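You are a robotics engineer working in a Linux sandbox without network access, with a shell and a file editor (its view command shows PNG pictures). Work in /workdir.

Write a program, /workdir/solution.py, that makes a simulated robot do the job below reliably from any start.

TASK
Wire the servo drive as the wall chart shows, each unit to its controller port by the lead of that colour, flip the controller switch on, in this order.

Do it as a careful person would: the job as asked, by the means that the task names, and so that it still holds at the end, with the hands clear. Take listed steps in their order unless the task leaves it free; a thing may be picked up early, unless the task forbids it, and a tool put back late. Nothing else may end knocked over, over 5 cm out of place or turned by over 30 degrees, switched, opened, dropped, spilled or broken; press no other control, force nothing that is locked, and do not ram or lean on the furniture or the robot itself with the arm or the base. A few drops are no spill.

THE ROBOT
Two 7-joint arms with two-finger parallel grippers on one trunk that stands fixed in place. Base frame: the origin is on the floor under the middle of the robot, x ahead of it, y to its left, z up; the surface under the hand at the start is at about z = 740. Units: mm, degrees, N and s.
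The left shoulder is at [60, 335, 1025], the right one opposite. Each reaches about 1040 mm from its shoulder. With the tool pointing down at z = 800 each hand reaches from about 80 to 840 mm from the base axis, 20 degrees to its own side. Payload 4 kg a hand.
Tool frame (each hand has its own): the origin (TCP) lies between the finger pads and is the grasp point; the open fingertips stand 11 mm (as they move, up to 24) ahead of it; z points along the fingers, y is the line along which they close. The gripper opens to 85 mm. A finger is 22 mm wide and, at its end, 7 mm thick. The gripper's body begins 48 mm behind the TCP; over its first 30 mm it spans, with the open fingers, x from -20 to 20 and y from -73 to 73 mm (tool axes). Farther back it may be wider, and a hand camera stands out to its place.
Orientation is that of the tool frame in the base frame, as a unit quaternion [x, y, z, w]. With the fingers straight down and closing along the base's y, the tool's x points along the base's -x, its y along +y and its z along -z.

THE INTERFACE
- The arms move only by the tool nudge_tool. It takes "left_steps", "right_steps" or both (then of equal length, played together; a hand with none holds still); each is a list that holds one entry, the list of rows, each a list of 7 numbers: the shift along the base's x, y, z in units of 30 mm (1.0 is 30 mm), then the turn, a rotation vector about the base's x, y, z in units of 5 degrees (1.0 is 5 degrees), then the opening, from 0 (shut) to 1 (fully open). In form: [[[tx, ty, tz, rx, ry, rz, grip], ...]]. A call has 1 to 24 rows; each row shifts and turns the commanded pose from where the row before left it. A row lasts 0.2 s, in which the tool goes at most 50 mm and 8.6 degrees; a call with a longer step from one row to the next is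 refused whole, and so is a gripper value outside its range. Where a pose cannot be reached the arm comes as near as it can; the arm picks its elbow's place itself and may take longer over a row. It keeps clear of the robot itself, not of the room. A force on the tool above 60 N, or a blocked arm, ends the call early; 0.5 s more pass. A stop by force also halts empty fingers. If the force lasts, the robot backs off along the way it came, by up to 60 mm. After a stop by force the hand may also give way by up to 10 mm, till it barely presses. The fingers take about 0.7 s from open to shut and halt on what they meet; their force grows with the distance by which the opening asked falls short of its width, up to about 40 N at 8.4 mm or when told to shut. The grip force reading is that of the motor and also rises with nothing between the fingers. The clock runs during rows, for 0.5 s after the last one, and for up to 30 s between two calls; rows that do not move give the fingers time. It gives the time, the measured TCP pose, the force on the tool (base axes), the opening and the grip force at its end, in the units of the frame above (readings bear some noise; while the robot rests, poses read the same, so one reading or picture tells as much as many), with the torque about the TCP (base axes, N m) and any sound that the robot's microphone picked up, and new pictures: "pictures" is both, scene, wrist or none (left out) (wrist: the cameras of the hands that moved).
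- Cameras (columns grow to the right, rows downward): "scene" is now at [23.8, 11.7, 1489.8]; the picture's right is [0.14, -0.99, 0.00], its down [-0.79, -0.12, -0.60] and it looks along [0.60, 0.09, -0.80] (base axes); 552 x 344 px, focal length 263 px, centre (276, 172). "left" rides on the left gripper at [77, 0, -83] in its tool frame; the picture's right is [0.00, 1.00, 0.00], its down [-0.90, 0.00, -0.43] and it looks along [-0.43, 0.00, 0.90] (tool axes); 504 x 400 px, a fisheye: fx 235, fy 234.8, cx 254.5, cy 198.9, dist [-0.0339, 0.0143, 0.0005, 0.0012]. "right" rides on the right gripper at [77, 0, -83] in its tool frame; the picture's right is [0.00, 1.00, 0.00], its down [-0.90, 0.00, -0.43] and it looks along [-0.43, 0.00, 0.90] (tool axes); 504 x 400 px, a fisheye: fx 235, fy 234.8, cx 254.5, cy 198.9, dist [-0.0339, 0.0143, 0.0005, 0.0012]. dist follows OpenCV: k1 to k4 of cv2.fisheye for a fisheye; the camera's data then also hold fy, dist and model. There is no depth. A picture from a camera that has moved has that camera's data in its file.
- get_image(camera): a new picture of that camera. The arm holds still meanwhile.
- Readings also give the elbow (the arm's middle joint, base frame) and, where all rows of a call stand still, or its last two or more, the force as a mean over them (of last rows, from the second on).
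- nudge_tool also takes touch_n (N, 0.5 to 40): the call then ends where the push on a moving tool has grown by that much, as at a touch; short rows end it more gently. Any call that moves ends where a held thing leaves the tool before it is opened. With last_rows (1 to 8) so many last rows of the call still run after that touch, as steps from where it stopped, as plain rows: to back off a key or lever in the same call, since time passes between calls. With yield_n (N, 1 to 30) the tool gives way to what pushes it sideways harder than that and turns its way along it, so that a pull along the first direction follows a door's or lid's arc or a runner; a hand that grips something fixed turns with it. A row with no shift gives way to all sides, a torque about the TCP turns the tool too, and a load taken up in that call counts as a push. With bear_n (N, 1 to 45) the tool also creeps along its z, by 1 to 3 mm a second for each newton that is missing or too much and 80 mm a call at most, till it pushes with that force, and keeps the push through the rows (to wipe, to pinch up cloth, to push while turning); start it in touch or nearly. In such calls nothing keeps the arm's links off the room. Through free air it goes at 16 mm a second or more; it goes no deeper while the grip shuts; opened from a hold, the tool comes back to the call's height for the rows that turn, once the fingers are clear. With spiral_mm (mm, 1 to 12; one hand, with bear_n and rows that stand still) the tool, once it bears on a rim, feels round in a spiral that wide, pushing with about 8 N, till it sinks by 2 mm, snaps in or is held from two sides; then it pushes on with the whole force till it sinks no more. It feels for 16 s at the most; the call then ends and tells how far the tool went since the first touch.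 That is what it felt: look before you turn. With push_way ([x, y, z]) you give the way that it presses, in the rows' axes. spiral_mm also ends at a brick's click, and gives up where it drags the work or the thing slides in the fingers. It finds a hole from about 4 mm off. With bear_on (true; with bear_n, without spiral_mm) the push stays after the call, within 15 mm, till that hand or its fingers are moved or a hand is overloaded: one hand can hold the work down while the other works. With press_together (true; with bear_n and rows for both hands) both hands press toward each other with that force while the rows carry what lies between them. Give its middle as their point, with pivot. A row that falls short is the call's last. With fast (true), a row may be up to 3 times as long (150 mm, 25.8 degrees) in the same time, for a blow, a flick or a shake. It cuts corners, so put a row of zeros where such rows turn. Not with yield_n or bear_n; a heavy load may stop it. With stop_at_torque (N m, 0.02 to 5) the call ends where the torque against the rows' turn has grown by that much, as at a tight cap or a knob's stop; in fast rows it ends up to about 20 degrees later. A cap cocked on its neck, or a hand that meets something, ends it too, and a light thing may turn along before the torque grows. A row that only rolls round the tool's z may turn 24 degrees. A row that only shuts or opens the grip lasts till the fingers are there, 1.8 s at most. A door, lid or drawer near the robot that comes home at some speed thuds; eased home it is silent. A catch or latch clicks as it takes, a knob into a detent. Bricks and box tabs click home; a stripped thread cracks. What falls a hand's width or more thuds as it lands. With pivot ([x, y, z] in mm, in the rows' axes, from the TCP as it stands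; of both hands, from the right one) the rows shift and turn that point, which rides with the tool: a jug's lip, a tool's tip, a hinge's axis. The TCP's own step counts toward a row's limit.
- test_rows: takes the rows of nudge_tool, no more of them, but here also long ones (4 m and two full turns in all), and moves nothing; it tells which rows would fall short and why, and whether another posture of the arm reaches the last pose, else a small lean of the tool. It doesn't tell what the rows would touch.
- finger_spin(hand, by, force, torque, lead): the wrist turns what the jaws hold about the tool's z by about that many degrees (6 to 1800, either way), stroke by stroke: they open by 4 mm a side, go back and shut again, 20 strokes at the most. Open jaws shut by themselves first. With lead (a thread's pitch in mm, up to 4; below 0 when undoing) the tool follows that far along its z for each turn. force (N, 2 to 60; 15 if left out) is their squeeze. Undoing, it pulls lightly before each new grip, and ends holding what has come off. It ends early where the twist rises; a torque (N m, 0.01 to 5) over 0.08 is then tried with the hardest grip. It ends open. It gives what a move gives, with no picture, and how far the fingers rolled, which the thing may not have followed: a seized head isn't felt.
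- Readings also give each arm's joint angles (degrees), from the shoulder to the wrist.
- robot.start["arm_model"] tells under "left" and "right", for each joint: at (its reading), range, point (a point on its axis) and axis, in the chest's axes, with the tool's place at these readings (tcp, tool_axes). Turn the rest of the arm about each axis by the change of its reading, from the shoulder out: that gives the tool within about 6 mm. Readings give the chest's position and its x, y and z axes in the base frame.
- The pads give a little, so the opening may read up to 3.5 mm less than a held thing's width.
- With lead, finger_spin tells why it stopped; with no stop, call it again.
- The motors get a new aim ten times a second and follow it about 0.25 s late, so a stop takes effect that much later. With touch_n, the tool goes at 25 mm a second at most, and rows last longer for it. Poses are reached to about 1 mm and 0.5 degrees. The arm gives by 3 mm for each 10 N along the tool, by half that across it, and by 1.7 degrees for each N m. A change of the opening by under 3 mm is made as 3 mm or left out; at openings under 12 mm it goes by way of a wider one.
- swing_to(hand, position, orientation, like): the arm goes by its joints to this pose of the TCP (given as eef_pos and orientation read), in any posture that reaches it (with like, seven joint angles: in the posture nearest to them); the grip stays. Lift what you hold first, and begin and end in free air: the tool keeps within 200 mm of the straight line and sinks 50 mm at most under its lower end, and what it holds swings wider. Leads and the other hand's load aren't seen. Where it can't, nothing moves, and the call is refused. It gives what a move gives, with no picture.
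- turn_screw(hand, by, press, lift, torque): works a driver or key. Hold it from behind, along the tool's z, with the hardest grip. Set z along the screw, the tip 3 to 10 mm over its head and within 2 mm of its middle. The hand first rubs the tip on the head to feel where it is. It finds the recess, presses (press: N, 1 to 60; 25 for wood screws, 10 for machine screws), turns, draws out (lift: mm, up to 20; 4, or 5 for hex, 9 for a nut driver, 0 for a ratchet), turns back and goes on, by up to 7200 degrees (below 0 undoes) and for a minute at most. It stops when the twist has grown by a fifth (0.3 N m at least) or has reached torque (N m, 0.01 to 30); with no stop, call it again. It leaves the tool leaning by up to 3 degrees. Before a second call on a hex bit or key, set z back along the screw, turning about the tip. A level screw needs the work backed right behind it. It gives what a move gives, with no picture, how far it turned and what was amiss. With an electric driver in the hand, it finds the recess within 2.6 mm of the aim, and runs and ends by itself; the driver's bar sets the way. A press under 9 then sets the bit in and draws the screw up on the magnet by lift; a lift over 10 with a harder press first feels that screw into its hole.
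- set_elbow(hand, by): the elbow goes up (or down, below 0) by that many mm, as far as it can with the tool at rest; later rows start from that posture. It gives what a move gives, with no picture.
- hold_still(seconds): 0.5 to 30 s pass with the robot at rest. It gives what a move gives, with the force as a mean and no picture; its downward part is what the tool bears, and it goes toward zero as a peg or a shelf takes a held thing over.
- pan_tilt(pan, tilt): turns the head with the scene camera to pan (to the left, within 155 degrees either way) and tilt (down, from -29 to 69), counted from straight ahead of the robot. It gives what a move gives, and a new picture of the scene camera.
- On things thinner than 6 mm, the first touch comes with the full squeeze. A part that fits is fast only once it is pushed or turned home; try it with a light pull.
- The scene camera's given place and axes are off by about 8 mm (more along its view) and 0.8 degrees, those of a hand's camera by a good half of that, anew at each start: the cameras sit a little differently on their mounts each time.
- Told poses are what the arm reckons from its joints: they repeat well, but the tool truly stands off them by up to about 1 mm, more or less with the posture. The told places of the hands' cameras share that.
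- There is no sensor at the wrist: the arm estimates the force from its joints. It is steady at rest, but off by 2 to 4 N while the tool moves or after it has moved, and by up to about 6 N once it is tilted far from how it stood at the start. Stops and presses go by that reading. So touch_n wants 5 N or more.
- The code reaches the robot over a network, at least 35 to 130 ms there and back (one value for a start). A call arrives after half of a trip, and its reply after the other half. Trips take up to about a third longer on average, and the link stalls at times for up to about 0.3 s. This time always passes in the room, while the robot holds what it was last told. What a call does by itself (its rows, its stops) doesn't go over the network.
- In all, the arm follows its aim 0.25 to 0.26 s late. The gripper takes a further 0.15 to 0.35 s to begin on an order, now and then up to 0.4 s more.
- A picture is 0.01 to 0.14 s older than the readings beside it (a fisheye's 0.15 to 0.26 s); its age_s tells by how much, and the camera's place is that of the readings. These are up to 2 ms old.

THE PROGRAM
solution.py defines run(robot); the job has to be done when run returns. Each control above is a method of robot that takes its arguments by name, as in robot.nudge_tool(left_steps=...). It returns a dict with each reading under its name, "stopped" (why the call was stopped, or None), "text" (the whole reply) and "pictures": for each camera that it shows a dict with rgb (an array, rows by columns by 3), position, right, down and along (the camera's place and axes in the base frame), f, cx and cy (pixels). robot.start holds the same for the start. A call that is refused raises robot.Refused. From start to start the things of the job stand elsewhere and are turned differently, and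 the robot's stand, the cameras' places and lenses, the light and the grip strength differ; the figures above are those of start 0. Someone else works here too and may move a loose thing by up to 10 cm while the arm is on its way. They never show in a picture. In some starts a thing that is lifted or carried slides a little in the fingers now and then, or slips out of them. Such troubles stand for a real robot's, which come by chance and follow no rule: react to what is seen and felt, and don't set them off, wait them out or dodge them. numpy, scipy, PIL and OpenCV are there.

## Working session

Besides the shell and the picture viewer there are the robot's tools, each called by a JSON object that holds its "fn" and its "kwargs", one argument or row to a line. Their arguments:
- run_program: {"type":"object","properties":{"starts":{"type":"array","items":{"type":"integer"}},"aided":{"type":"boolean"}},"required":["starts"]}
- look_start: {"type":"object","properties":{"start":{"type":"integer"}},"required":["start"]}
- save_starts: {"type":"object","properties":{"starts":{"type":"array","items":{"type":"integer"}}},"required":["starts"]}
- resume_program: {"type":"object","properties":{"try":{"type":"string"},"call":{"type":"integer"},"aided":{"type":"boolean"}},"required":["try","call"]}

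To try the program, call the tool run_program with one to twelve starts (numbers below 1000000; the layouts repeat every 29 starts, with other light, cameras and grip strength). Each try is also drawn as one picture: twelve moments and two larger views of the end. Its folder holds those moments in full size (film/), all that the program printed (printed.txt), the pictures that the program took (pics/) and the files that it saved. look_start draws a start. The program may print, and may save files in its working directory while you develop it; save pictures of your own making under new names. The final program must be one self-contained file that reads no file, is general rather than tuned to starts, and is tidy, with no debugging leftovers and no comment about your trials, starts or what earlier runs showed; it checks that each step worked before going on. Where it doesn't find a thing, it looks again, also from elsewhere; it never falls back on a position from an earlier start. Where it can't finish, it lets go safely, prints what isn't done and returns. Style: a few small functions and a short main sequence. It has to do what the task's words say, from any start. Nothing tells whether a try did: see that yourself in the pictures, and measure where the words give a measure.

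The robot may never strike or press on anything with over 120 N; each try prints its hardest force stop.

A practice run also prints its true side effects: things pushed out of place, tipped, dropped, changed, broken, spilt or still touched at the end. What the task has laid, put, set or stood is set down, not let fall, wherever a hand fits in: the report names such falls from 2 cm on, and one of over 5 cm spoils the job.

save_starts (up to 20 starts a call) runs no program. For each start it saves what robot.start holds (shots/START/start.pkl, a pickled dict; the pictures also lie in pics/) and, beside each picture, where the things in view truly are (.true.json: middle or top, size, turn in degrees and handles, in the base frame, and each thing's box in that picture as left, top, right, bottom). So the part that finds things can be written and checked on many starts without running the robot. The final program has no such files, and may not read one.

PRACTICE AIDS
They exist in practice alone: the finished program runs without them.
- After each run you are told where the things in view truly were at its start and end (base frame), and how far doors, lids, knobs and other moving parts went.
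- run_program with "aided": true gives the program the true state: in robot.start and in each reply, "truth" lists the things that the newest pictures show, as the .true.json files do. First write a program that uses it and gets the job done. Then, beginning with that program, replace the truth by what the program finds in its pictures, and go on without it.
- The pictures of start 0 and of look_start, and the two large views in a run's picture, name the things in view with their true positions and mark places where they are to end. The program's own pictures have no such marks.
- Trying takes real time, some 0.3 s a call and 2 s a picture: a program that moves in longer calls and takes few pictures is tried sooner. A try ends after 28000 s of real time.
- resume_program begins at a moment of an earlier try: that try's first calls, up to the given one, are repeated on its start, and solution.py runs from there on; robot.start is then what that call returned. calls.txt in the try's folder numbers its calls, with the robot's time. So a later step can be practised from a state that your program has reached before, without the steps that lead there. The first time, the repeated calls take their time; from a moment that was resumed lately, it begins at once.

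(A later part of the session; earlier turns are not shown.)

```bash
cd /workdir && grep -v '^ *[0-9]* *[0-9.]* *\. [lr] ' runs/012_start29/log.txt | cut -c1-260 | head -150
```

```text
  60   89.8  MOUNT left [-0.803, 1.806, 5.741, -0.398, 0.195, 0.08] SOCKETS [682.8 785.9] [-272.5  -21.9 -362.3  -62.1 -166.7   18.1   98.1  218.5   58.2  353.2]
  60   89.8  MOUNT right [3.726, 3.672, 2.825, 0.039, 0.537, 0.34] SOCKETS [686.2 785.8] [-272.7  -21.2 -355.1  -61.5 -166.8   19.1   99.5  220.6   59.3  354.5]
  60   89.8  > survey ()
  97  127.4  < lead_in (green) Lead(['green[ 590.  -240.3  747.6] yaw -20 pitch -0.0', 'green[ 627.5 -136.9  748.1] yaw -21 pitch 0.1'] len 462)
  97  127.4  < lead_in (red) Lead(['red[602.2 -41.9 747.8] yaw 6 pitch 0.6', 'red[607.8  71.6 748.2] yaw 0 pitch 0.5'] len 462)
  97  127.4  < lead_in (blue) Lead(['blue[570.9  13.5 746.7] yaw 31 pitch -0.8', 'blue[511.8 108.6 747.7] yaw 35 pitch -0.5'] len 457)
  97  127.4  < lead_in (black) Lead(['black[ 590.5 -194.5  745.5] yaw 1 pitch -1.7', 'black[580.5 -87.3 746.1] yaw 5 pitch -2.9'] len 459)
  97  127.4  < lead_in (yellow) Lead(['yellow[535.5 209.6 747.9] yaw -24 pitch -1.1', 'yellow[579.4 310.7 748.2] yaw -23 pitch -1.3'] len 460)
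  97  127.4  > relay (Lead(['yellow[535.5 209.6 747.9] yaw -24 pitch -1.1', 'yellow[579.4 310.7 748.2] yaw -23 pitch -1.3'] len 460) [586.2 313.5 748. ])
  97  127.4    > inspect (left [375.2 339.9 740.5])
 107  143.0   < cord_grasp (Lead(['yellow[535.5 209.6 747.9] yaw -24 pitch -1.1', 'yellow[579.4 310.7 748.2] yaw -23 pitch -1.3'] len 460) 106) (left ([375.2 339.9 764.5] yaw71) 20)
 108  143.0   > descend_and_grip (left ([375.2 339.9 764.5] yaw71) 20)
 115  165.4   > set_down (left ([387.3 313.6 770. ] yaw95))
 119  172.1  > survey ()
 154  203.8  < lead_in (green) Lead(['green[ 590.2 -240.1  747.3] yaw -21 pitch -0.1', 'green[ 627.6 -136.6  748.3] yaw -21 pitch 0.0'] len 461)
 154  203.8  < lead_in (red) Lead(['red[601.9 -41.7 748. ] yaw 6 pitch 0.7', 'red[607.8  71.8 748. ] yaw 1 pitch 0.4'] len 461)
 154  203.8  < lead_in (blue) Lead(['blue[570.9  13.7 746.9] yaw 32 pitch -1.7', 'blue[511.7 108.7 747.4] yaw 35 pitch -0.3'] len 457)
 154  203.8  < lead_in (black) Lead(['black[ 590.6 -194.3  745.8] yaw 1 pitch -2.4', 'black[580.7 -86.9 746.2] yaw 4 pitch -3.0'] len 460)
 154  203.8  < lead_in (yellow) Lead(['yellow[424.5 215.4 748.9] yaw 125 pitch 0.9', 'yellow[417.7 298.2 749. ] yaw 41 pitch 2.7'] len 452)
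 154  203.8  > relay (Lead(['black[ 590.6 -194.3  745.8] yaw 1 pitch -2.4', 'black[580.7 -86.9 746.2] yaw 4 pitch -3.0'] len 460) [586.2 183.1 748. ])
 154  203.8    > inspect (right [ 388.2 -156.1  743.3])
 163  217.7   < cord_grasp (Lead(['black[ 590.6 -194.3  745.8] yaw 1 pitch -2.4', 'black[580.7 -86.9 746.2] yaw 4 pitch -3.0'] len 460) 111) (right ([ 388.2 -154.1  764.5] yaw-90) 20)
 165  221.1   . test left hand would fall short: row 6 (row 6: joint 4, 6 at its end (1 is at the shoulder); short by 11.0 mm and 0.0 degrees; another posture of the arm r
 166  221.1   . test left hand would fall short: row 6 (row 6: joint 4, 6 at its end (1 is at the shoulder); short by 15.0 mm and 0.0 degrees; another posture of the arm r
 167  221.1   . test right hand would fall short: row 7, 8 (row 7: joint 4, 6 at its end (1 is at the shoulder); short by 52.0 mm and 1.0 degrees; another posture of the a
 168  221.1   . test right hand would fall short: row 7, 8 (row 7: joint 6 at its end (1 is at the shoulder); short by 57.0 mm and 1.0 degrees; another posture of the arm 
 168  221.1  ! relay no hand can carry the black lead
 168  221.1  PRINT no hand can carry the black lead
 168  221.1  > survey ()
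 202  252.1  < lead_in (green) Lead(['green[ 590.4 -240.1  747.4] yaw -21 pitch -0.2', 'green[ 627.5 -136.6  748.4] yaw -21 pitch 0.2'] len 462)
 202  252.1  < lead_in (red) Lead(['red[602.2 -41.7 748. ] yaw 6 pitch 0.8', 'red[607.5  71.8 748. ] yaw 1 pitch 0.7'] len 461)
 202  252.1  < lead_in (blue) Lead(['blue[570.7  13.6 746.9] yaw 31 pitch -0.5', 'blue[511.5 108.7 747.1] yaw 35 pitch -0.3'] len 457)
 202  252.1  < lead_in (black) Lead(['black[ 590.8 -194.3  745.7] yaw 2 pitch -2.6', 'black[580.6 -87.1 746.2] yaw 5 pitch -3.4'] len 459)
 202  252.1  < lead_in (yellow) Lead(['yellow[424.3 215.2 749.5] yaw 125 pitch 0.9', 'yellow[417.5 298.  749. ] yaw 41 pitch 2.6'] len 452)
 202  252.1  > relay (Lead(['black[ 590.8 -194.3  745.7] yaw 2 pitch -2.6', 'black[580.6 -87.1 746.2] yaw 5 pitch -3.4'] len 459) [586.2 183.1 748. ])
 202  252.1    > inspect (right [ 388.2 -156.1  743.9])
 211  266.3   < cord_grasp (Lead(['black[ 590.8 -194.3  745.7] yaw 2 pitch -2.6', 'black[580.6 -87.1 746.2] yaw 5 pitch -3.4'] len 459) 111) (right ([ 388.2 -154.1  764.5] yaw-90) 20)
 213  269.2   . test left hand would fall short: row 6 (row 6: joint 4, 6 at its end (1 is at the shoulder); short by 12.0 mm and 0.0 degrees; another posture of the arm r
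 214  269.2   . test left hand would fall short: row 6 (row 6: joint 4, 6 at its end (1 is at the shoulder); short by 12.0 mm and 0.0 degrees; another posture of the arm r
 215  269.2   . test right hand would fall short: row 7, 8 (row 7: joint 4, 6 at its end (1 is at the shoulder); short by 53.0 mm and 1.0 degrees; another posture of the a
 216  269.2   . test right hand would fall short: row 7, 8 (row 7: joint 6 at its end (1 is at the shoulder); short by 57.0 mm and 1.0 degrees; another posture of the arm 
 216  269.2  ! relay no hand can carry the black lead
 216  269.2  PRINT no hand can carry the black lead
 216  269.2  > survey ()
 250  299.4  < lead_in (green) Lead(['green[ 590.2 -240.4  747.2] yaw -20 pitch -0.4', 'green[ 627.6 -136.8  747.7] yaw -21 pitch 0.2'] len 462)
 250  299.4  < lead_in (red) Lead(['red[601.9 -41.7 747.6] yaw 6 pitch 0.6', 'red[608.   71.9 748. ] yaw 1 pitch 0.5'] len 462)
 250  299.4  < lead_in (blue) Lead(['blue[570.7  13.6 746.8] yaw 31 pitch 0.1', 'blue[511.9 108.8 747.4] yaw 35 pitch -0.3'] len 457)
 250  299.4  < lead_in (yellow) Lead(['yellow[424.3 215.1 748.9] yaw 125 pitch 1.3', 'yellow[417.5 298.  748.1] yaw 40 pitch 2.6'] len 453)
 250  299.4  > survey ()
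 284  335.6  < lead_in (green) Lead(['green[ 590.  -240.3  747.6] yaw -21 pitch -0.0', 'green[ 627.4 -136.8  748.1] yaw -21 pitch -0.2'] len 462)
 284  335.6  < lead_in (red) Lead(['red[601.8 -41.8 747.6] yaw 6 pitch 0.8', 'red[607.9  71.9 747.6] yaw 1 pitch 0.3'] len 463)
 284  335.6  < lead_in (blue) Lead(['blue[570.6  13.7 746.7] yaw 31 pitch 0.0', 'blue[511.7 108.9 747.3] yaw 35 pitch -0.3'] len 458)
 284  335.6  < lead_in (black) Lead(['black[ 590.5 -194.5  745.6] yaw 2 pitch -4.1', 'black[580.2 -87.1 746.1] yaw 5 pitch -3.4'] len 460)
 284  335.6  < lead_in (yellow) Lead(['yellow[424.3 215.1 749.3] yaw 125 pitch 1.6', 'yellow[417.5 297.9 749.3] yaw 41 pitch 2.7'] len 452)
 284  335.6  > relay (Lead(['blue[570.6  13.7 746.7] yaw 31 pitch 0.0', 'blue[511.7 108.9 747.3] yaw 35 pitch -0.3'] len 458) [603.2  73.8 748. ])
 284  335.6    > inspect (right [374.3 -44.1 745.7])
 294  351.1   < cord_grasp (Lead(['blue[570.6  13.7 746.7] yaw 31 pitch 0.0', 'blue[511.7 108.9 747.3] yaw 35 pitch -0.3'] len 458) 98) (right ([372.8 -40.1 764.5] yaw-53) 20)
 296  354.4   > descend_and_grip (left ([372.8 -40.1 764.5] yaw-53) 20)
 303  375.9   > set_down (left ([406.7  75.3 770. ] yaw-85))
 307  382.8  > survey ()
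 342  414.4  < lead_in (green) Lead(['green[ 590.  -240.1  747.8] yaw -21 pitch -0.5', 'green[ 627.7 -136.7  748.3] yaw -21 pitch 0.1'] len 463)
 342  414.4  < lead_in (red) Lead(['red[571.9   6.5 748.9] yaw -28 pitch -0.9', 'red[553.2  61.6 750.5] yaw -60 pitch -1.7'] len 62)
 342  414.4  < lead_in (blue) Lead(['blue[494.1  15.7 746.3] yaw -92 pitch -1.3', 'blue[520.8  96.1 750.7] yaw -56 pitch -3.4'] len 155)
 342  414.4  < lead_in (black) Lead(['black[ 590.4 -194.5  746.1] yaw 2 pitch -2.5', 'black[580.5 -86.9 746.3] yaw 4 pitch -1.9'] len 460)
 342  414.4  < lead_in (yellow) Lead(['yellow[424.3 215.2 748.9] yaw 124 pitch 1.6', 'yellow[417.5 298.  749.2] yaw 41 pitch 2.8'] len 454)
 342  414.4  > relay (Lead(['red[571.9   6.5 748.9] yaw -28 pitch -0.9', 'red[553.2  61.6 750.5] yaw -60 pitch -1.7'] len 62) [606.2  73.8 748. ])
 342  414.4    > inspect (left [553.8  29.9 781. ])
 352  429.8   ! cord_grasp the red cord has no room round it
 352  429.8  ! relay the red cord has no room round it
 352  429.8  PRINT the red cord has no room round it
 352  429.8  > survey ()
 386  458.7  < lead_in (green) Lead(['green[ 590.1 -240.2  747.6] yaw -21 pitch -0.2', 'green[ 627.5 -136.7  748.1] yaw -21 pitch 0.2'] len 463)
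 386  458.7  < lead_in (red) Lead(['red[572.3   6.1 748.4] yaw -28 pitch -0.8', 'red[553.1  61.5 749.8] yaw -60 pitch -0.9'] len 61)
 386  458.7  < lead_in (blue) Lead(['blue[494.2  14.9 746.6] yaw -92 pitch -1.7', 'blue[520.7  96.  750.2] yaw -55 pitch -3.6'] len 159)
 386  458.7  < lead_in (black) Lead(['black[ 590.6 -194.5  745.6] yaw 2 pitch -1.9', 'black[580.4 -87.3 745.7] yaw 4 pitch -2.7'] len 460)
 386  458.7  < lead_in (yellow) Lead(['yellow[424.4 215.1 749.1] yaw 124 pitch 1.0', 'yellow[417.8 297.9 749.2] yaw 41 pitch 2.6'] len 454)
 386  458.7  > relay (Lead(['red[572.3   6.1 748.4] yaw -28 pitch -0.8', 'red[553.1  61.5 749.8] yaw -60 pitch -0.9'] len 61) [606.2  73.8 748. ])
 386  458.7    > inspect (left [554.2  49.9 755.7])
 396  474.0   < cord_grasp (Lead(['red[572.3   6.1 748.4] yaw -28 pitch -0.8', 'red[553.1  61.5 749.8] yaw -60 pitch -0.9'] len 61) 24) (left ([542.2  21.4 765. ] yaw-34) 20)
 397  474.0   > descend_and_grip (left ([542.2  21.4 765. ] yaw-34) 20)
 404  490.3   > set_down (left ([583.5  66.1 770. ] yaw-46))
 408  496.9  > survey ()
 443  527.6  < lead_in (green) Lead(['green[ 590.  -240.   747.9] yaw -21 pitch -0.3', 'green[ 627.4 -136.6  748.4] yaw -21 pitch -0.2'] len 461)
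 443  527.6  < lead_in (red) Lead(['red[617.   50.9 750.5] yaw -19 pitch -7.6', 'red[554.2  54.3 750.3] yaw -63 pitch 0.3'] len 68)
 443  527.6  < lead_in (blue) Lead(['blue[488.3  13.8 747.4] yaw -82 pitch -2.2', 'blue[516.7  90.7 749.3] yaw -40 pitch -1.3'] len 106)
 443  527.6  < lead_in (black) Lead(['black[ 590.6 -194.2  745.8] yaw 2 pitch -2.5', 'black[579.8 -87.2 746.2] yaw 4 pitch -2.0'] len 459)
 443  527.6  < lead_in (yellow) Lead(['yellow[424.2 214.8 749.3] yaw 125 pitch 1.0', 'yellow[417.6 298.1 748.4] yaw 40 pitch 2.5'] len 450)
 443  527.6  > survey (-349.3 31.8)
 459  550.1  < lead_in (green) Lead(['green[ 589.3 -240.   747.7] yaw -21 pitch -0.2', 'green[ 627.7 -136.8  747.7] yaw -21 pitch -1.4'] len 461)
 459  550.1  > plug_in (green[ 589.3 -240.   747.7] yaw -21 pitch -0.2 0)
 461  554.9   > inspect (right [ 589.3 -240.   747.7])
 470  561.5   < plug_grasp (green[ 589.8 -240.1  748.4] yaw -21 pitch 0.8) (([ 583.2 -237.6  767.5] yaw-21) 30 [-7.  0. 20.])
 470  561.5   > descend_and_grip (right ([ 583.2 -237.6  767.5] yaw-21) 30)
 474  576.9   > feel_for_hole (right [ 664.2 -272.7  805.8] 10.0)
 474  576.9   < feel_for_hole  <generator object feel_for_hole at 0x7f8e86eb1360>
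 477  581.7   > push_home (right)
 481  588.1   < push_home  True
 483  591.8  > survey (-349.0 32.7)
 500  609.1  < lead_in (green) Lead(['green[ 628.9 -137.2  747.8] yaw -10 pitch -0.4'] len 424)
 500  609.1  > plug_in (green[ 628.9 -137.2  747.8] yaw -10 pitch -0.4 1)
 502  613.0   > inspect (right [ 628.9 -137.2  747.8])
 511  619.8   < plug_grasp (green[ 629.4 -137.1  748.6] yaw -10 pitch 0.8) (([ 622.5 -135.9  767.5] yaw-10) 30 [-7.  0. 20.])
 511  619.8   > descend_and_grip (right ([ 622.5 -135.9  767.5] yaw-10) 30)
 516  638.0   > feel_for_hole (right [664.2 -21.2 805.8] 10.0)
 516  638.0   < feel_for_hole  <generator object feel_for_hole at 0x7f8e86eb1360>
 519  642.7   > push_home (right)
 524  650.9   < push_home  True
 526  654.1  > survey (-57.9 175.7)
 543  670.2  < lead_in (red) Lead(['red[616.   51.1 751.4] yaw -19 pitch -4.9', 'red[553.4  55.  754.2] yaw -63 pitch -0.3'] len 67)
 543  670.2  > plug_in (red[616.   51.1 751.4] yaw -19 pitch -4.9 0)
 545  673.4   > inspect (right [616.   51.1 751.4])
 554  680.7   < plug_grasp (red[617.9  50.9 751.2] yaw -19 pitch -6.4) (([613.4  52.5 771.8] yaw-19) 30 [-7.  0. 20.])
 554  680.7   > descend_and_grip (right ([613.4  52.5 771.8] yaw-19) 30)
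 560  711.7   > feel_for_hole (right [ 664.2 -355.1  805.8] 10.0)
 560  711.7   < feel_for_hole  <generator object feel_for_hole at 0x7f8e86eb1360>
 595  760.7   > push_home (right)
 599  767.1   < push_home  True
 601  770.4  > survey (-57.7 176.0)
 618  788.2  < lead_in (red) Lead(['red[610.4  -6.5 745. ] yaw 50 pitch -4.2'] len 106)
 618  788.2  > plug_in (red[610.4  -6.5 745. ] yaw 50 pitch -4.2 1)
 620  791.9   > inspect (right [610.4  -6.5 745. ])
 629  799.1   < plug_grasp (red[611.1  -5.4 748.5] yaw 51 pitch -1.3) (([606.6 -10.8 767.5] yaw51) 23 [-7.  0. 20.])
 629  799.1   > descend_and_grip (right ([606.6 -10.8 767.5] yaw51) 23)
 634  816.9   > feel_for_hole (right [664.2 -61.5 805.8] 10.0)
 634  816.9   < feel_for_hole  <generator object feel_for_hole at 0x7f8e86eb1360>
 637  821.7   > push_home (right)
 640  826.2   < push_home  True
 642  829.5  > survey (-94.6 198.3)
 659  845.8  > survey ()
 693  876.1  < lead_in (blue) Lead(['blue[ 563.9 -124.9  753.8] yaw -99 pitch -1.4', 'blue[ 510.1 -101.5  746.8] yaw -128 pitch 0.5'] len 141)
 693  876.1  > plug_in (blue[ 510.1 -101.5  746.8] yaw -128 pitch 0.5 1)
 694  876.1   > inspect (right [ 510.1 -101.5  746.8])
 703  885.7   < plug_grasp (blue[ 510.6 -101.7  748.8] yaw -126 pitch -6.0) (([513.5 -97.8 769.4] yaw-126) 30 [-7.  0. 20.])
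 703  885.7   > descend_and_grip (right ([513.5 -97.8 769.4] yaw-126) 30)
 707  897.2  ! plug_in the fingers did not close on the blue plug alone
 707  897.2  PRINT the fingers did not close on the blue plug alone
 707  897.2  > relay (Lead(['blue[ 563.9 -124.9  753.8] yaw -99 pitch -1.4', 'blue[ 510.1 -101.5  746.8] yaw -128 pitch 0.5'] len 141) [603.2  73.8 748. ])
 707  897.2    > inspect (right [552.2 -56.6 765.5])
 717  907.0   < cord_grasp (Lead(['blue[ 563.9 -124.9  753.8] yaw -99 pitch -1.4', 'blue[ 510.1 -101.5  746.8] yaw -128 pitch 0.5'] len 141) 34) (right ([557.9 -60.6 782.4] yaw-48) 20)
 719  910.2   > descend_and_grip (left ([557.9 -60.6 782.4] yaw-48) 20)
 726  930.0   > set_down (left ([547.   80.5 770. ] yaw57))
 730  937.4  > survey (-106.2 253.8)
 747  955.2  < lead_in (blue) Lead(['blue[ 514.2 -101.9  745.4] yaw 33 pitch -14.4', 'blue[589.9 128.7 747.7] yaw 18 pitch -1.5'] len 421)
 747  955.2  > plug_in (blue[589.9 128.7 747.7] yaw 18 pitch -1.5 1)
 749  958.8   > inspect (left [589.9 128.7 747.7])
 758  965.5   < plug_grasp (blue[588.6 128.9 749.2] yaw 18 pitch -2.0) (([581.9 126.7 767.5] yaw18) 30 [-7.  0. 20.])
 758  965.5   > descend_and_grip (left ([581.9 126.7 767.5] yaw18) 30)
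 763  983.9   > feel_for_hole (left [660.8  18.1 805.9] 13.0)
 763  983.9   < feel_for_hole  <generator object feel_for_hole at 0x7f8e86eb1360>
 832 1082.0   > set_down (left ([581.6 128.9 767.5] yaw-0))
```

```bash
cd /workdir && ls runs/012_start29 runs/012_start29/film; ls runs/012_start29/pics | wc -l; wc -l runs/012_start29/calls.txt; head -5 runs/012_start29/calls.txt; ls runs; nproc
```

```text
runs/012_start29:
calls.txt
film
film.png
log.txt
pics
printed.txt
solution.py

runs/012_start29/film:
00_0s.png
01_62s.png
02_115s.png
03_214s.png
04_331s.png
05_510s.png
06_746s.png
07_919s.png
08_1133s.png
09_1467s.png
10_1807s.png
11_2183s.png
798
1749 runs/012_start29/calls.txt
1 2.8 s nudge_tool
2 14.2 s swing_to
3 18.5 s nudge_tool
4 28.8 s swing_to
5 29.0 s test_rows
003_start0
004_start0
005_start0
005_start25
005_start9
006_start0
006_start12
006_start16
006_start23
006_start25
006_start7
007_start0
007_start12
007_start16
007_start25
008_start14
009_start29
009_start33
009_start35
009_start42
009_start52
009_start54
010_start42
010_start47
010_start52
010_start54
011_start14
012_start29
012_start43
2
```

```bash
cd /workdir && awk '$1>=470 && $1<=483' runs/012_start29/log.txt | cut -c1-200; echo; awk '$1>=554 && $1<=601' runs/012_start29/log.txt | cut -c1-160 | head -70
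```

```text
 470  561.5   < plug_grasp (green[ 589.8 -240.1  748.4] yaw -21 pitch 0.8) (([ 583.2 -237.6  767.5] yaw-21) 30 [-7.  0. 20.])
 470  561.5   > descend_and_grip (right ([ 583.2 -237.6  767.5] yaw-21) 30)
 471  564.2    . r [583.1, -237.5, 811.4] lean 14.9 F [1.1, 0.1, 0.8] gap 29.5
 472  567.0    . r [582.8, -237.7, 768.1] lean 15.2 F [-0.2, -0.3, 2.0] gap 29.5
 473  568.7    . r [582.9, -237.7, 768.3] lean 15.3 F [-0.1, -0.4, 2.2] gap 14.8
 474  576.9   . r [646.1, -272.7, 805.7] lean 14.8 F [-0.4, -0.3, 1.3] gap 14.8
 474  576.9   > feel_for_hole (right [ 664.2 -272.7  805.8] 10.0)
 474  576.9   < feel_for_hole  <generator object feel_for_hole at 0x7f8e86eb1360>
 475  578.1   . r [648.1, -272.8, 805.7] lean 14.8 F [-0.8, -0.7, 0.6] gap 14.8
 476  579.2   . r [649.2, -272.7, 805.7] lean 15.4 F [-1.0, -0.8, 0.3] gap 14.8
 477  581.7   . r [658.2, -270.7, 807.0] lean 14.9 F [-2.4, 1.2, 1.3] gap 14.8 stopped in row 9 (right hand): the force on the tool changed by as much as was asked; the commanded pose now lies on the 
 477  581.7   > push_home (right)
 478  583.3    . r [658.3, -270.7, 807.1] lean 14.8 F [-8.1, 1.8, 3.6] gap 14.8
 479  585.0    . r [660.7, -270.7, 807.2] lean 14.5 F [-13.3, 2.3, 4.8] gap 14.8
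 480  586.6    . r [663.1, -270.8, 807.2] lean 14.4 F [-15.3, 2.0, 5.5] gap 14.8 heard: snap
 481  588.1    . r [662.8, -270.8, 806.9] lean 15.2 F [0.4, 3.3, 1.3] gap 14.8
 481  588.1   < push_home  True
 482  590.1   . r [662.2, -272.8, 805.8] lean 15.2 F [0.3, 0.5, -0.3] gap 25.9
 483  591.8   . r [656.0, -272.7, 865.8] lean 15.3 F [0.4, -0.2, -0.1] gap 25.9
 483  591.8  > survey (-349.0 32.7)

 554  680.7   < plug_grasp (red[617.9  50.9 751.2] yaw -19 pitch -6.4) (([613.4  52.5 771.8] yaw-19) 30 [-7.  0. 20.])
 554  680.7   > descend_and_grip (right ([613.4  52.5 771.8] yaw-19) 30)
 555  683.5    . r [613.4, 52.4, 816.9] lean 8.6 F [-0.3, -0.7, 1.2] gap 29.9
 556  686.5    . r [613.1, 52.0, 772.3] lean 8.6 F [-0.7, -0.3, 2.6] gap 29.9
 557  688.3    . r [613.2, 52.0, 772.4] lean 8.6 F [-0.8, -0.3, 2.5] gap 14.8
 558  698.6   . r [622.2, -115.0, 844.5] lean 11.1 F [0.7, 0.5, 0.4] gap 14.8
 559  708.8   . r [633.7, -352.5, 849.1] lean 14.7 F [0.2, 1.7, 0.7] gap 14.8
 560  711.7   . r [645.7, -352.7, 805.1] lean 14.8 F [-0.6, 0.6, 0.9] gap 14.8
 560  711.7   > feel_for_hole (right [ 664.2 -355.1  805.8] 10.0)
 560  711.7   < feel_for_hole  <generator object feel_for_hole at 0x7f8e86eb1360>
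 561  712.9   . r [647.9, -355.8, 805.1] lean 15.3 F [0.4, 0.7, 0.1] gap 14.8
 562  714.0   . r [649.1, -354.5, 805.9] lean 14.7 F [0.6, 0.1, -0.5] gap 14.8
 563  715.9   . r [652.8, -354.2, 806.3] lean 14.7 F [-0.3, 0.3, 0.7] gap 14.8 stopped in row 6 (right hand): the force on the tool changed by as much as was as
 564  717.2   . r [644.3, -354.9, 806.4] lean 14.7 F [2.3, 0.8, 0.4] gap 14.8
 565  718.4   . r [648.5, -354.4, 802.7] lean 15.3 F [-0.5, -0.5, 0.3] gap 14.8
 566  719.5   . r [648.5, -355.3, 803.1] lean 14.7 F [-0.2, -0.5, -0.3] gap 14.8
 567  721.6   . r [652.8, -355.5, 802.6] lean 14.4 F [-0.4, -0.3, 0.5] gap 14.8 stopped in row 7 (right hand): the force on the tool changed by as much as was a
 568  722.8   . r [644.5, -355.7, 803.6] lean 14.9 F [2.0, 0.1, -0.5] gap 14.8
 569  724.1   . r [648.3, -355.1, 807.8] lean 14.9 F [-0.5, 0.3, -1.2] gap 14.8
 570  725.1   . r [648.1, -355.1, 808.9] lean 14.9 F [-0.3, 0.2, -1.5] gap 14.8
 571  727.4   . r [656.4, -353.1, 809.1] lean 14.4 F [-2.3, 2.0, 0.4] gap 14.8 stopped in row 8 (right hand): the force on the tool changed by as much as was as
 572  728.7   . r [644.4, -355.0, 808.6] lean 14.9 F [0.8, 0.1, 0.4] gap 14.8
 573  729.9   . r [647.8, -357.4, 805.2] lean 14.9 F [-0.2, 0.9, 0.8] gap 14.8
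 574  731.0   . r [648.0, -357.4, 806.6] lean 14.9 F [0.2, 0.3, 0.3] gap 14.8
 575  732.9   . r [652.5, -357.4, 806.7] lean 14.9 F [-1.6, 0.1, 0.8] gap 14.8 stopped in row 7 (right hand): the force on the tool changed by as much as was as
 576  734.2   . r [644.6, -357.8, 806.5] lean 14.9 F [1.3, 0.6, 0.3] gap 14.8
 577  735.4   . r [648.5, -352.4, 804.9] lean 15.1 F [-1.3, -0.3, 1.0] gap 14.8
 578  736.5   . r [648.3, -352.4, 806.5] lean 15.1 F [-1.2, 0.0, 0.4] gap 14.8
 579  738.6   . r [653.7, -352.7, 808.3] lean 14.6 F [-2.1, -0.6, 2.7] gap 14.8 stopped in row 7 (right hand): the force on the tool changed by as much as was a
 580  739.8   . r [644.2, -352.5, 806.6] lean 15.2 F [1.1, 0.7, 0.9] gap 14.8
 581  741.1   . r [648.4, -357.7, 803.0] lean 15.1 F [-0.6, 0.9, 0.6] gap 14.8
 582  742.1   . r [648.6, -357.6, 803.2] lean 14.7 F [-0.4, 1.1, 0.3] gap 14.8
 583  743.9   . r [652.7, -357.1, 803.2] lean 14.6 F [-2.2, 1.0, 0.9] gap 14.8 stopped in row 6 (right hand): the force on the tool changed by as much as was as
 584  745.2   . r [644.4, -357.9, 803.3] lean 14.7 F [1.3, 1.3, 0.4] gap 14.8
 585  746.4   . r [647.8, -357.5, 809.0] lean 15.2 F [-0.1, 0.7, -1.3] gap 14.8
 586  747.4   . r [648.8, -357.4, 807.6] lean 15.1 F [0.2, 1.1, -0.3] gap 14.8
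 587  749.3   . r [652.8, -357.6, 807.8] lean 14.9 F [-1.5, -0.1, 0.0] gap 14.8 stopped in row 6 (right hand): the force on the tool changed by as much as was a
 588  750.6   . r [644.1, -357.4, 808.0] lean 14.9 F [1.7, 0.2, -0.8] gap 14.8
 589  751.8   . r [648.2, -352.4, 803.2] lean 14.9 F [0.0, -0.4, -0.1] gap 14.8
 590  752.9   . r [648.2, -352.4, 803.3] lean 14.9 F [0.0, -0.5, -0.1] gap 14.8
 591  754.8   . r [652.7, -352.5, 803.4] lean 14.9 F [-1.9, 0.8, 0.3] gap 14.8 stopped in row 7 (right hand): the force on the tool changed by as much as was as
 592  756.1   . r [644.5, -353.6, 803.5] lean 14.9 F [1.6, 1.5, -1.1] gap 14.8
 593  757.3   . r [647.6, -351.3, 807.7] lean 14.9 F [-0.6, 0.9, -2.1] gap 14.8
 594  758.3   . r [648.6, -353.4, 808.4] lean 15.3 F [-0.7, 1.1, -1.6] gap 14.8
 595  760.7   . r [657.1, -353.1, 808.4] lean 14.8 F [-1.3, 0.5, -1.2] gap 14.8 stopped in row 9 (right hand): the force on the tool changed by as much as was a
 595  760.7   > push_home (right)
 596  762.4    . r [657.1, -353.1, 808.4] lean 14.8 F [-7.5, 0.1, -0.2] gap 14.8
 597  764.0    . r [658.0, -353.3, 808.5] lean 14.4 F [-15.2, 0.7, 3.6] gap 14.8
 598  765.7    . r [662.1, -352.9, 808.4] lean 14.5 F [-13.6, -0.4, 3.3] gap 14.8 heard: snap
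 599  767.1    . r [661.9, -353.0, 808.2] lean 15.1 F [-1.5, -0.3, -2.7] gap 14.8
 599  767.1   < push_home  True
 600  768.7   . r [661.3, -353.1, 809.0] lean 15.1 F [-0.1, -0.7, -0.2] gap 25.9
 601  770.4   . r [655.7, -352.9, 869.1] lean 15.1 F [-0.7, 0.5, 0.5] gap 25.9
 601  770.4  > survey (-57.7 176.0)
```

```bash
cd /workdir && grep -v '^ *[0-9]* *[0-9.]* *\. [lr] ' runs/012_start43/log.txt | grep -v 'feel_for_hole  <gen' | awk '$1<900' | cut -c1-200 | grep -v '\. test' | head -120
```

```text
  88  135.0  MOUNT left [6.008, 3.261, 5.848, -0.225, 0.173, 0.097] SOCKETS [685.  785.4] [-321.9  -71.5 -402.3 -112.  -216.5  -31.5   48.7  169.2    8.4  304.5]
  88  135.0  MOUNT right [1.284, 4.202, -4.841, 0.016, -0.019, 0.174] SOCKETS [683.7 787.2] [-322.1  -71.3 -404.4 -111.6 -216.8  -31.3   48.9  169.7    8.4  299. ]
  88  135.0  > survey ()
 124  172.0  < lead_in (green) Lead(['green[ 559.4 -427.4  748. ] yaw -21 pitch -0.3', 'green[ 601.4 -325.8  748.8] yaw -21 pitch 0.4'] len 458)
 124  172.0  < lead_in (red) Lead(['red[613.1 -96.3 747.9] yaw -13 pitch 0.6', 'red[638.3  11.5 746.7] yaw -12 pitch 1.5'] len 460)
 124  172.0  < lead_in (blue) Lead(['blue[551.2  65.1 746.8] yaw 1 pitch -0.5', 'blue[548.9 175.5 747. ] yaw 1 pitch 0.1'] len 463)
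 124  172.0  < lead_in (black) Lead(['black[ 573.5 -253.6  747.2] yaw 5 pitch -2.6', 'black[ 560.7 -143.7  746.5] yaw 11 pitch 1.9'] len 461)
 124  172.0  < lead_in (yellow) Lead(['yellow[541.6 276.4 747.8] yaw -25 pitch -1.5', 'yellow[588.4 375.8 748.9] yaw -25 pitch -1.1'] len 457)
 124  172.0  > relay (Lead(['black[ 573.5 -253.6  747.2] yaw 5 pitch -2.6', 'black[ 560.7 -143.7  746.5] yaw 11 pitch 1.9'] len 461) [513.7 283.7 748. ])
 124  172.0    > inspect (right [ 371.7 -225.4  745.5])
 133  185.8   < cord_grasp (Lead(['black[ 573.5 -253.6  747.2] yaw 5 pitch -2.6', 'black[ 560.7 -143.7  746.5] yaw 11 pitch 1.9'] len 461) 111) (right ([ 371.7 -221.4  764.5] yaw90) 20)
 138  188.3  ! relay no hand can carry the black lead
 138  188.3  PRINT no hand can carry the black lead
 138  188.3  > survey ()
 172  218.1  < lead_in (green) Lead(['green[ 559.4 -427.5  748.4] yaw -21 pitch -0.1', 'green[ 601.4 -326.   749. ] yaw -21 pitch 0.6'] len 458)
 172  218.1  < lead_in (red) Lead(['red[613.3 -96.3 747.4] yaw -13 pitch 0.4', 'red[638.   11.6 747. ] yaw -12 pitch 1.0'] len 459)
 172  218.1  < lead_in (blue) Lead(['blue[550.8  65.  747.3] yaw 1 pitch 0.1', 'blue[549.1 175.  746.8] yaw 1 pitch 0.3'] len 463)
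 172  218.1  < lead_in (black) Lead(['black[ 573.7 -253.8  747.1] yaw 5 pitch -3.2', 'black[ 560.7 -143.8  745.9] yaw 10 pitch 1.4'] len 459)
 172  218.1  < lead_in (yellow) Lead(['yellow[541.6 276.1 747.2] yaw -25 pitch -1.8', 'yellow[588.4 375.8 748. ] yaw -25 pitch -0.8'] len 458)
 172  218.1  > relay (Lead(['black[ 573.7 -253.8  747.1] yaw 5 pitch -3.2', 'black[ 560.7 -143.8  745.9] yaw 10 pitch 1.4'] len 459) [513.7 283.7 748. ])
 172  218.1    > inspect (right [ 371.7 -225.4  745.1])
 181  231.5   < cord_grasp (Lead(['black[ 573.7 -253.8  747.1] yaw 5 pitch -3.2', 'black[ 560.7 -143.8  745.9] yaw 10 pitch 1.4'] len 459) 111) (right ([ 371.7 -221.4  764.5] yaw-90) 20)
 186  234.1  ! relay no hand can carry the black lead
 186  234.1  PRINT no hand can carry the black lead
 186  234.1  > survey ()
 220  264.3  < lead_in (green) Lead(['green[ 559.4 -427.4  748.3] yaw -21 pitch -0.1', 'green[ 601.2 -325.8  748.8] yaw -21 pitch 0.2'] len 458)
 220  264.3  < lead_in (red) Lead(['red[613.2 -96.2 747.3] yaw -13 pitch 0.7', 'red[637.9  11.7 747.4] yaw -13 pitch 0.6'] len 459)
 220  264.3  < lead_in (blue) Lead(['blue[550.8  65.  747.7] yaw 1 pitch -0.0', 'blue[549.  175.  746.7] yaw 1 pitch 0.2'] len 462)
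 220  264.3  < lead_in (black) Lead(['black[ 573.3 -253.8  746.9] yaw 5 pitch -3.5', 'black[ 560.6 -143.7  745.9] yaw 11 pitch 0.4'] len 459)
 220  264.3  < lead_in (yellow) Lead(['yellow[541.6 276.  746.9] yaw -25 pitch -1.9', 'yellow[588.5 375.8 747.8] yaw -25 pitch -1.3'] len 458)
 220  264.3  > relay (Lead(['black[ 573.3 -253.8  746.9] yaw 5 pitch -3.5', 'black[ 560.6 -143.7  745.9] yaw 11 pitch 0.4'] len 459) [513.7 283.7 748. ])
 220  264.3    > inspect (right [ 371.7 -225.4  745.4])
 230  280.2   < cord_grasp (Lead(['black[ 573.3 -253.8  746.9] yaw 5 pitch -3.5', 'black[ 560.6 -143.7  745.9] yaw 11 pitch 0.4'] len 459) 111) (right ([ 371.7 -221.4  764.5] yaw-90) 20)
 235  282.8  ! relay no hand can carry the black lead
 235  282.8  PRINT no hand can carry the black lead
 235  282.8  > survey ()
 269  314.1  < lead_in (green) Lead(['green[ 559.7 -427.3  748.7] yaw -21 pitch -0.9', 'green[ 601.6 -325.9  749.3] yaw -21 pitch -1.0'] len 458)
 269  314.1  < lead_in (red) Lead(['red[612.6 -96.5 748. ] yaw -13 pitch 0.6', 'red[637.9  11.2 746.8] yaw -13 pitch 1.2'] len 459)
 269  314.1  < lead_in (blue) Lead(['blue[550.8  64.5 747. ] yaw 1 pitch -0.0', 'blue[549.2 174.8 746.5] yaw 1 pitch -0.1'] len 463)
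 269  314.1  < lead_in (black) Lead(['black[ 573.5 -253.8  747.2] yaw 5 pitch -3.5', 'black[ 560.5 -143.8  746.5] yaw 11 pitch 1.2'] len 460)
 269  314.1  < lead_in (yellow) Lead(['yellow[541.5 276.1 747.1] yaw -25 pitch -1.7', 'yellow[588.6 375.5 748.1] yaw -25 pitch -1.1'] len 458)
 269  314.1  > relay (Lead(['red[612.6 -96.5 748. ] yaw -13 pitch 0.6', 'red[637.9  11.2 746.8] yaw -13 pitch 1.2'] len 459) [603.7  43.7 748. ])
 269  314.1    > inspect (left [429.5   2.6 742.4])
 279  329.9   < cord_grasp (Lead(['red[612.6 -96.5 748. ] yaw -13 pitch 0.6', 'red[637.9  11.2 746.8] yaw -13 pitch 1.2'] len 459) 108) (left ([429.7   0.6 764.5] yaw82) 20)
 280  329.9   > descend_and_grip (left ([429.7   0.6 764.5] yaw82) 20)
 287  352.2   > set_down (left ([403.4  39.7 770. ] yaw96))
 291  359.3  > survey ()
 326  390.0  < lead_in (green) Lead(['green[ 559.8 -427.2  748.4] yaw -21 pitch 0.2', 'green[ 601.9 -325.7  749.3] yaw -21 pitch 0.6'] len 458)
 326  390.0  < lead_in (red) Lead(['red[450.9  20.6 748.5] yaw -96 pitch -0.2', 'red[474.4  80.5 749.8] yaw 175 pitch -1.9'] len 68)
 326  390.0  < lead_in (blue) Lead(['blue[550.1  64.7 747.2] yaw 1 pitch 0.0', 'blue[548.6 174.8 746.4] yaw 1 pitch 0.3'] len 459)
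 326  390.0  < lead_in (black) Lead(['black[ 574.1 -253.7  747.4] yaw 5 pitch -3.3', 'black[ 561.  -143.8  746.1] yaw 11 pitch 0.8'] len 461)
 326  390.0  < lead_in (yellow) Lead(['yellow[541.3 276.  746.8] yaw -25 pitch -1.7', 'yellow[588.4 375.7 747.7] yaw -25 pitch -0.6'] len 457)
 326  390.0  > survey (-536.9 -155.4)
 341  409.3  < lead_in (green) Lead(['green[ 559.3 -427.1  748.7] yaw -21 pitch -0.5', 'green[ 601.1 -325.7  749.5] yaw -21 pitch -0.2'] len 459)
 341  409.3  > plug_in (green[ 601.1 -325.7  749.5] yaw -21 pitch -0.2 1)
 342  409.3   > inspect (right [ 601.1 -325.7  749.5])
 351  416.0   < plug_grasp (green[ 601.  -325.8  749.6] yaw -21 pitch -0.7) (([ 594.4 -323.2  767.5] yaw-21) 30 [-7.  0. 20.])
 351  416.0   > descend_and_grip (right ([ 594.4 -323.2  767.5] yaw-21) 30)
 356  440.0   > feel_for_hole (right [661.7 -71.3 807.2] 10.0)
 359  445.1   > push_home (right)
 363  451.4   < push_home  True
 365  455.1  > survey (-536.5 -155.4)
 381  467.7  < lead_in (green) Lead(['green[ 560.8 -412.9  748.5] yaw -70 pitch 1.8'] len 390)
 381  467.7  > plug_in (green[ 560.8 -412.9  748.5] yaw -70 pitch 1.8 0)
 382  467.7   > inspect (right [ 560.8 -412.9  748.5])
 391  474.1   < plug_grasp (green[ 560.3 -412.7  748.8] yaw -70 pitch 0.3) (([ 557.9 -406.2  767.5] yaw-70) 30 [-7.  0. 20.])
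 391  474.1   > descend_and_grip (right ([ 557.9 -406.2  767.5] yaw-70) 30)
 396  493.4   > feel_for_hole (right [ 661.7 -322.1  807.2] 10.0)
 399  498.4   > push_home (right)
 403  504.7   < push_home  True
 405  508.2  > survey (-87.8 190.6)
 422  525.2  < lead_in (red) Lead(['red[451.1  20.2 748.3] yaw -96 pitch -0.2', 'red[475.4  81.  750.5] yaw 176 pitch -0.6'] len 69)
 422  525.2  > plug_in (red[451.1  20.2 748.3] yaw -96 pitch -0.2 0)
 424  528.5   > inspect (right [451.1  20.2 748.3])
 433  535.4   < plug_grasp (red[450.4  18.9 749.9] yaw -94 pitch -5.4) (([450.8  24.  770.5] yaw-94) 30 [-7.  0. 20.])
 433  535.4   > descend_and_grip (right ([450.8  24.  770.5] yaw-94) 30)
 439  570.1   > feel_for_hole (right [ 661.7 -404.4  807.2] 10.0)
 442  575.1   > push_home (right)
 447  583.1   < push_home  True
 449  586.3  > survey (-88.3 190.2)
 466  603.6  < lead_in (red) Lead(['red[489.  -20.2 748.5] yaw 102 pitch -0.6'] len 210)
 466  603.6  > plug_in (red[489.  -20.2 748.5] yaw 102 pitch -0.6 1)
 468  606.7   > inspect (right [489.  -20.2 748.5])
 477  613.4   < plug_grasp (red[488.6 -20.3 748.7] yaw 101 pitch -4.8) (([490.3 -29.2 773.1] yaw101) 30 [-11.    0.   23.5])
 477  613.4   > descend_and_grip (right ([490.3 -29.2 773.1] yaw101) 30)
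 482  635.6   > feel_for_hole (right [ 657.7 -111.6  810.7] 10.0)
 485  640.1   > push_home (right)
 502  667.6   < push_home  False
 506  674.9   > push_home (right)
 521  699.6   < push_home  False
 525  706.9   > push_home (right)
 540  731.7   < push_home  False
 544  739.0   > push_home (right)
 559  763.9   < push_home  False
 563  771.2   > push_home (right)
 578  795.9   < push_home  False
 582  803.2   > push_home (right)
 597  827.9   < push_home  False
 601  835.2   > push_home (right)
 616  859.8   < push_home  False
 620  867.1   > push_home (right)
 635  891.8   < push_home  False
 639  899.1   > push_home (right)
 654  923.8   < push_home  False
 658  931.1   > push_home (right)
 671  952.5   < push_home  False
 675  960.0   > push_home (right)
 688  981.4   < push_home  False
 692  988.9   > push_home (right)
 707 1013.6   < push_home  False
 711 1021.2   > push_home (right)
 726 1045.9   < push_home  False
 730 1053.4   > push_home (right)
 741 1071.3   < push_home  False
 745 1078.8   > push_home (right)
 758 1100.2   < push_home  False
 762 1107.5   > push_home (right)
 773 1125.5   < push_home  False
 777 1133.0   > push_home (right)
 790 1154.2   < push_home  False
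```

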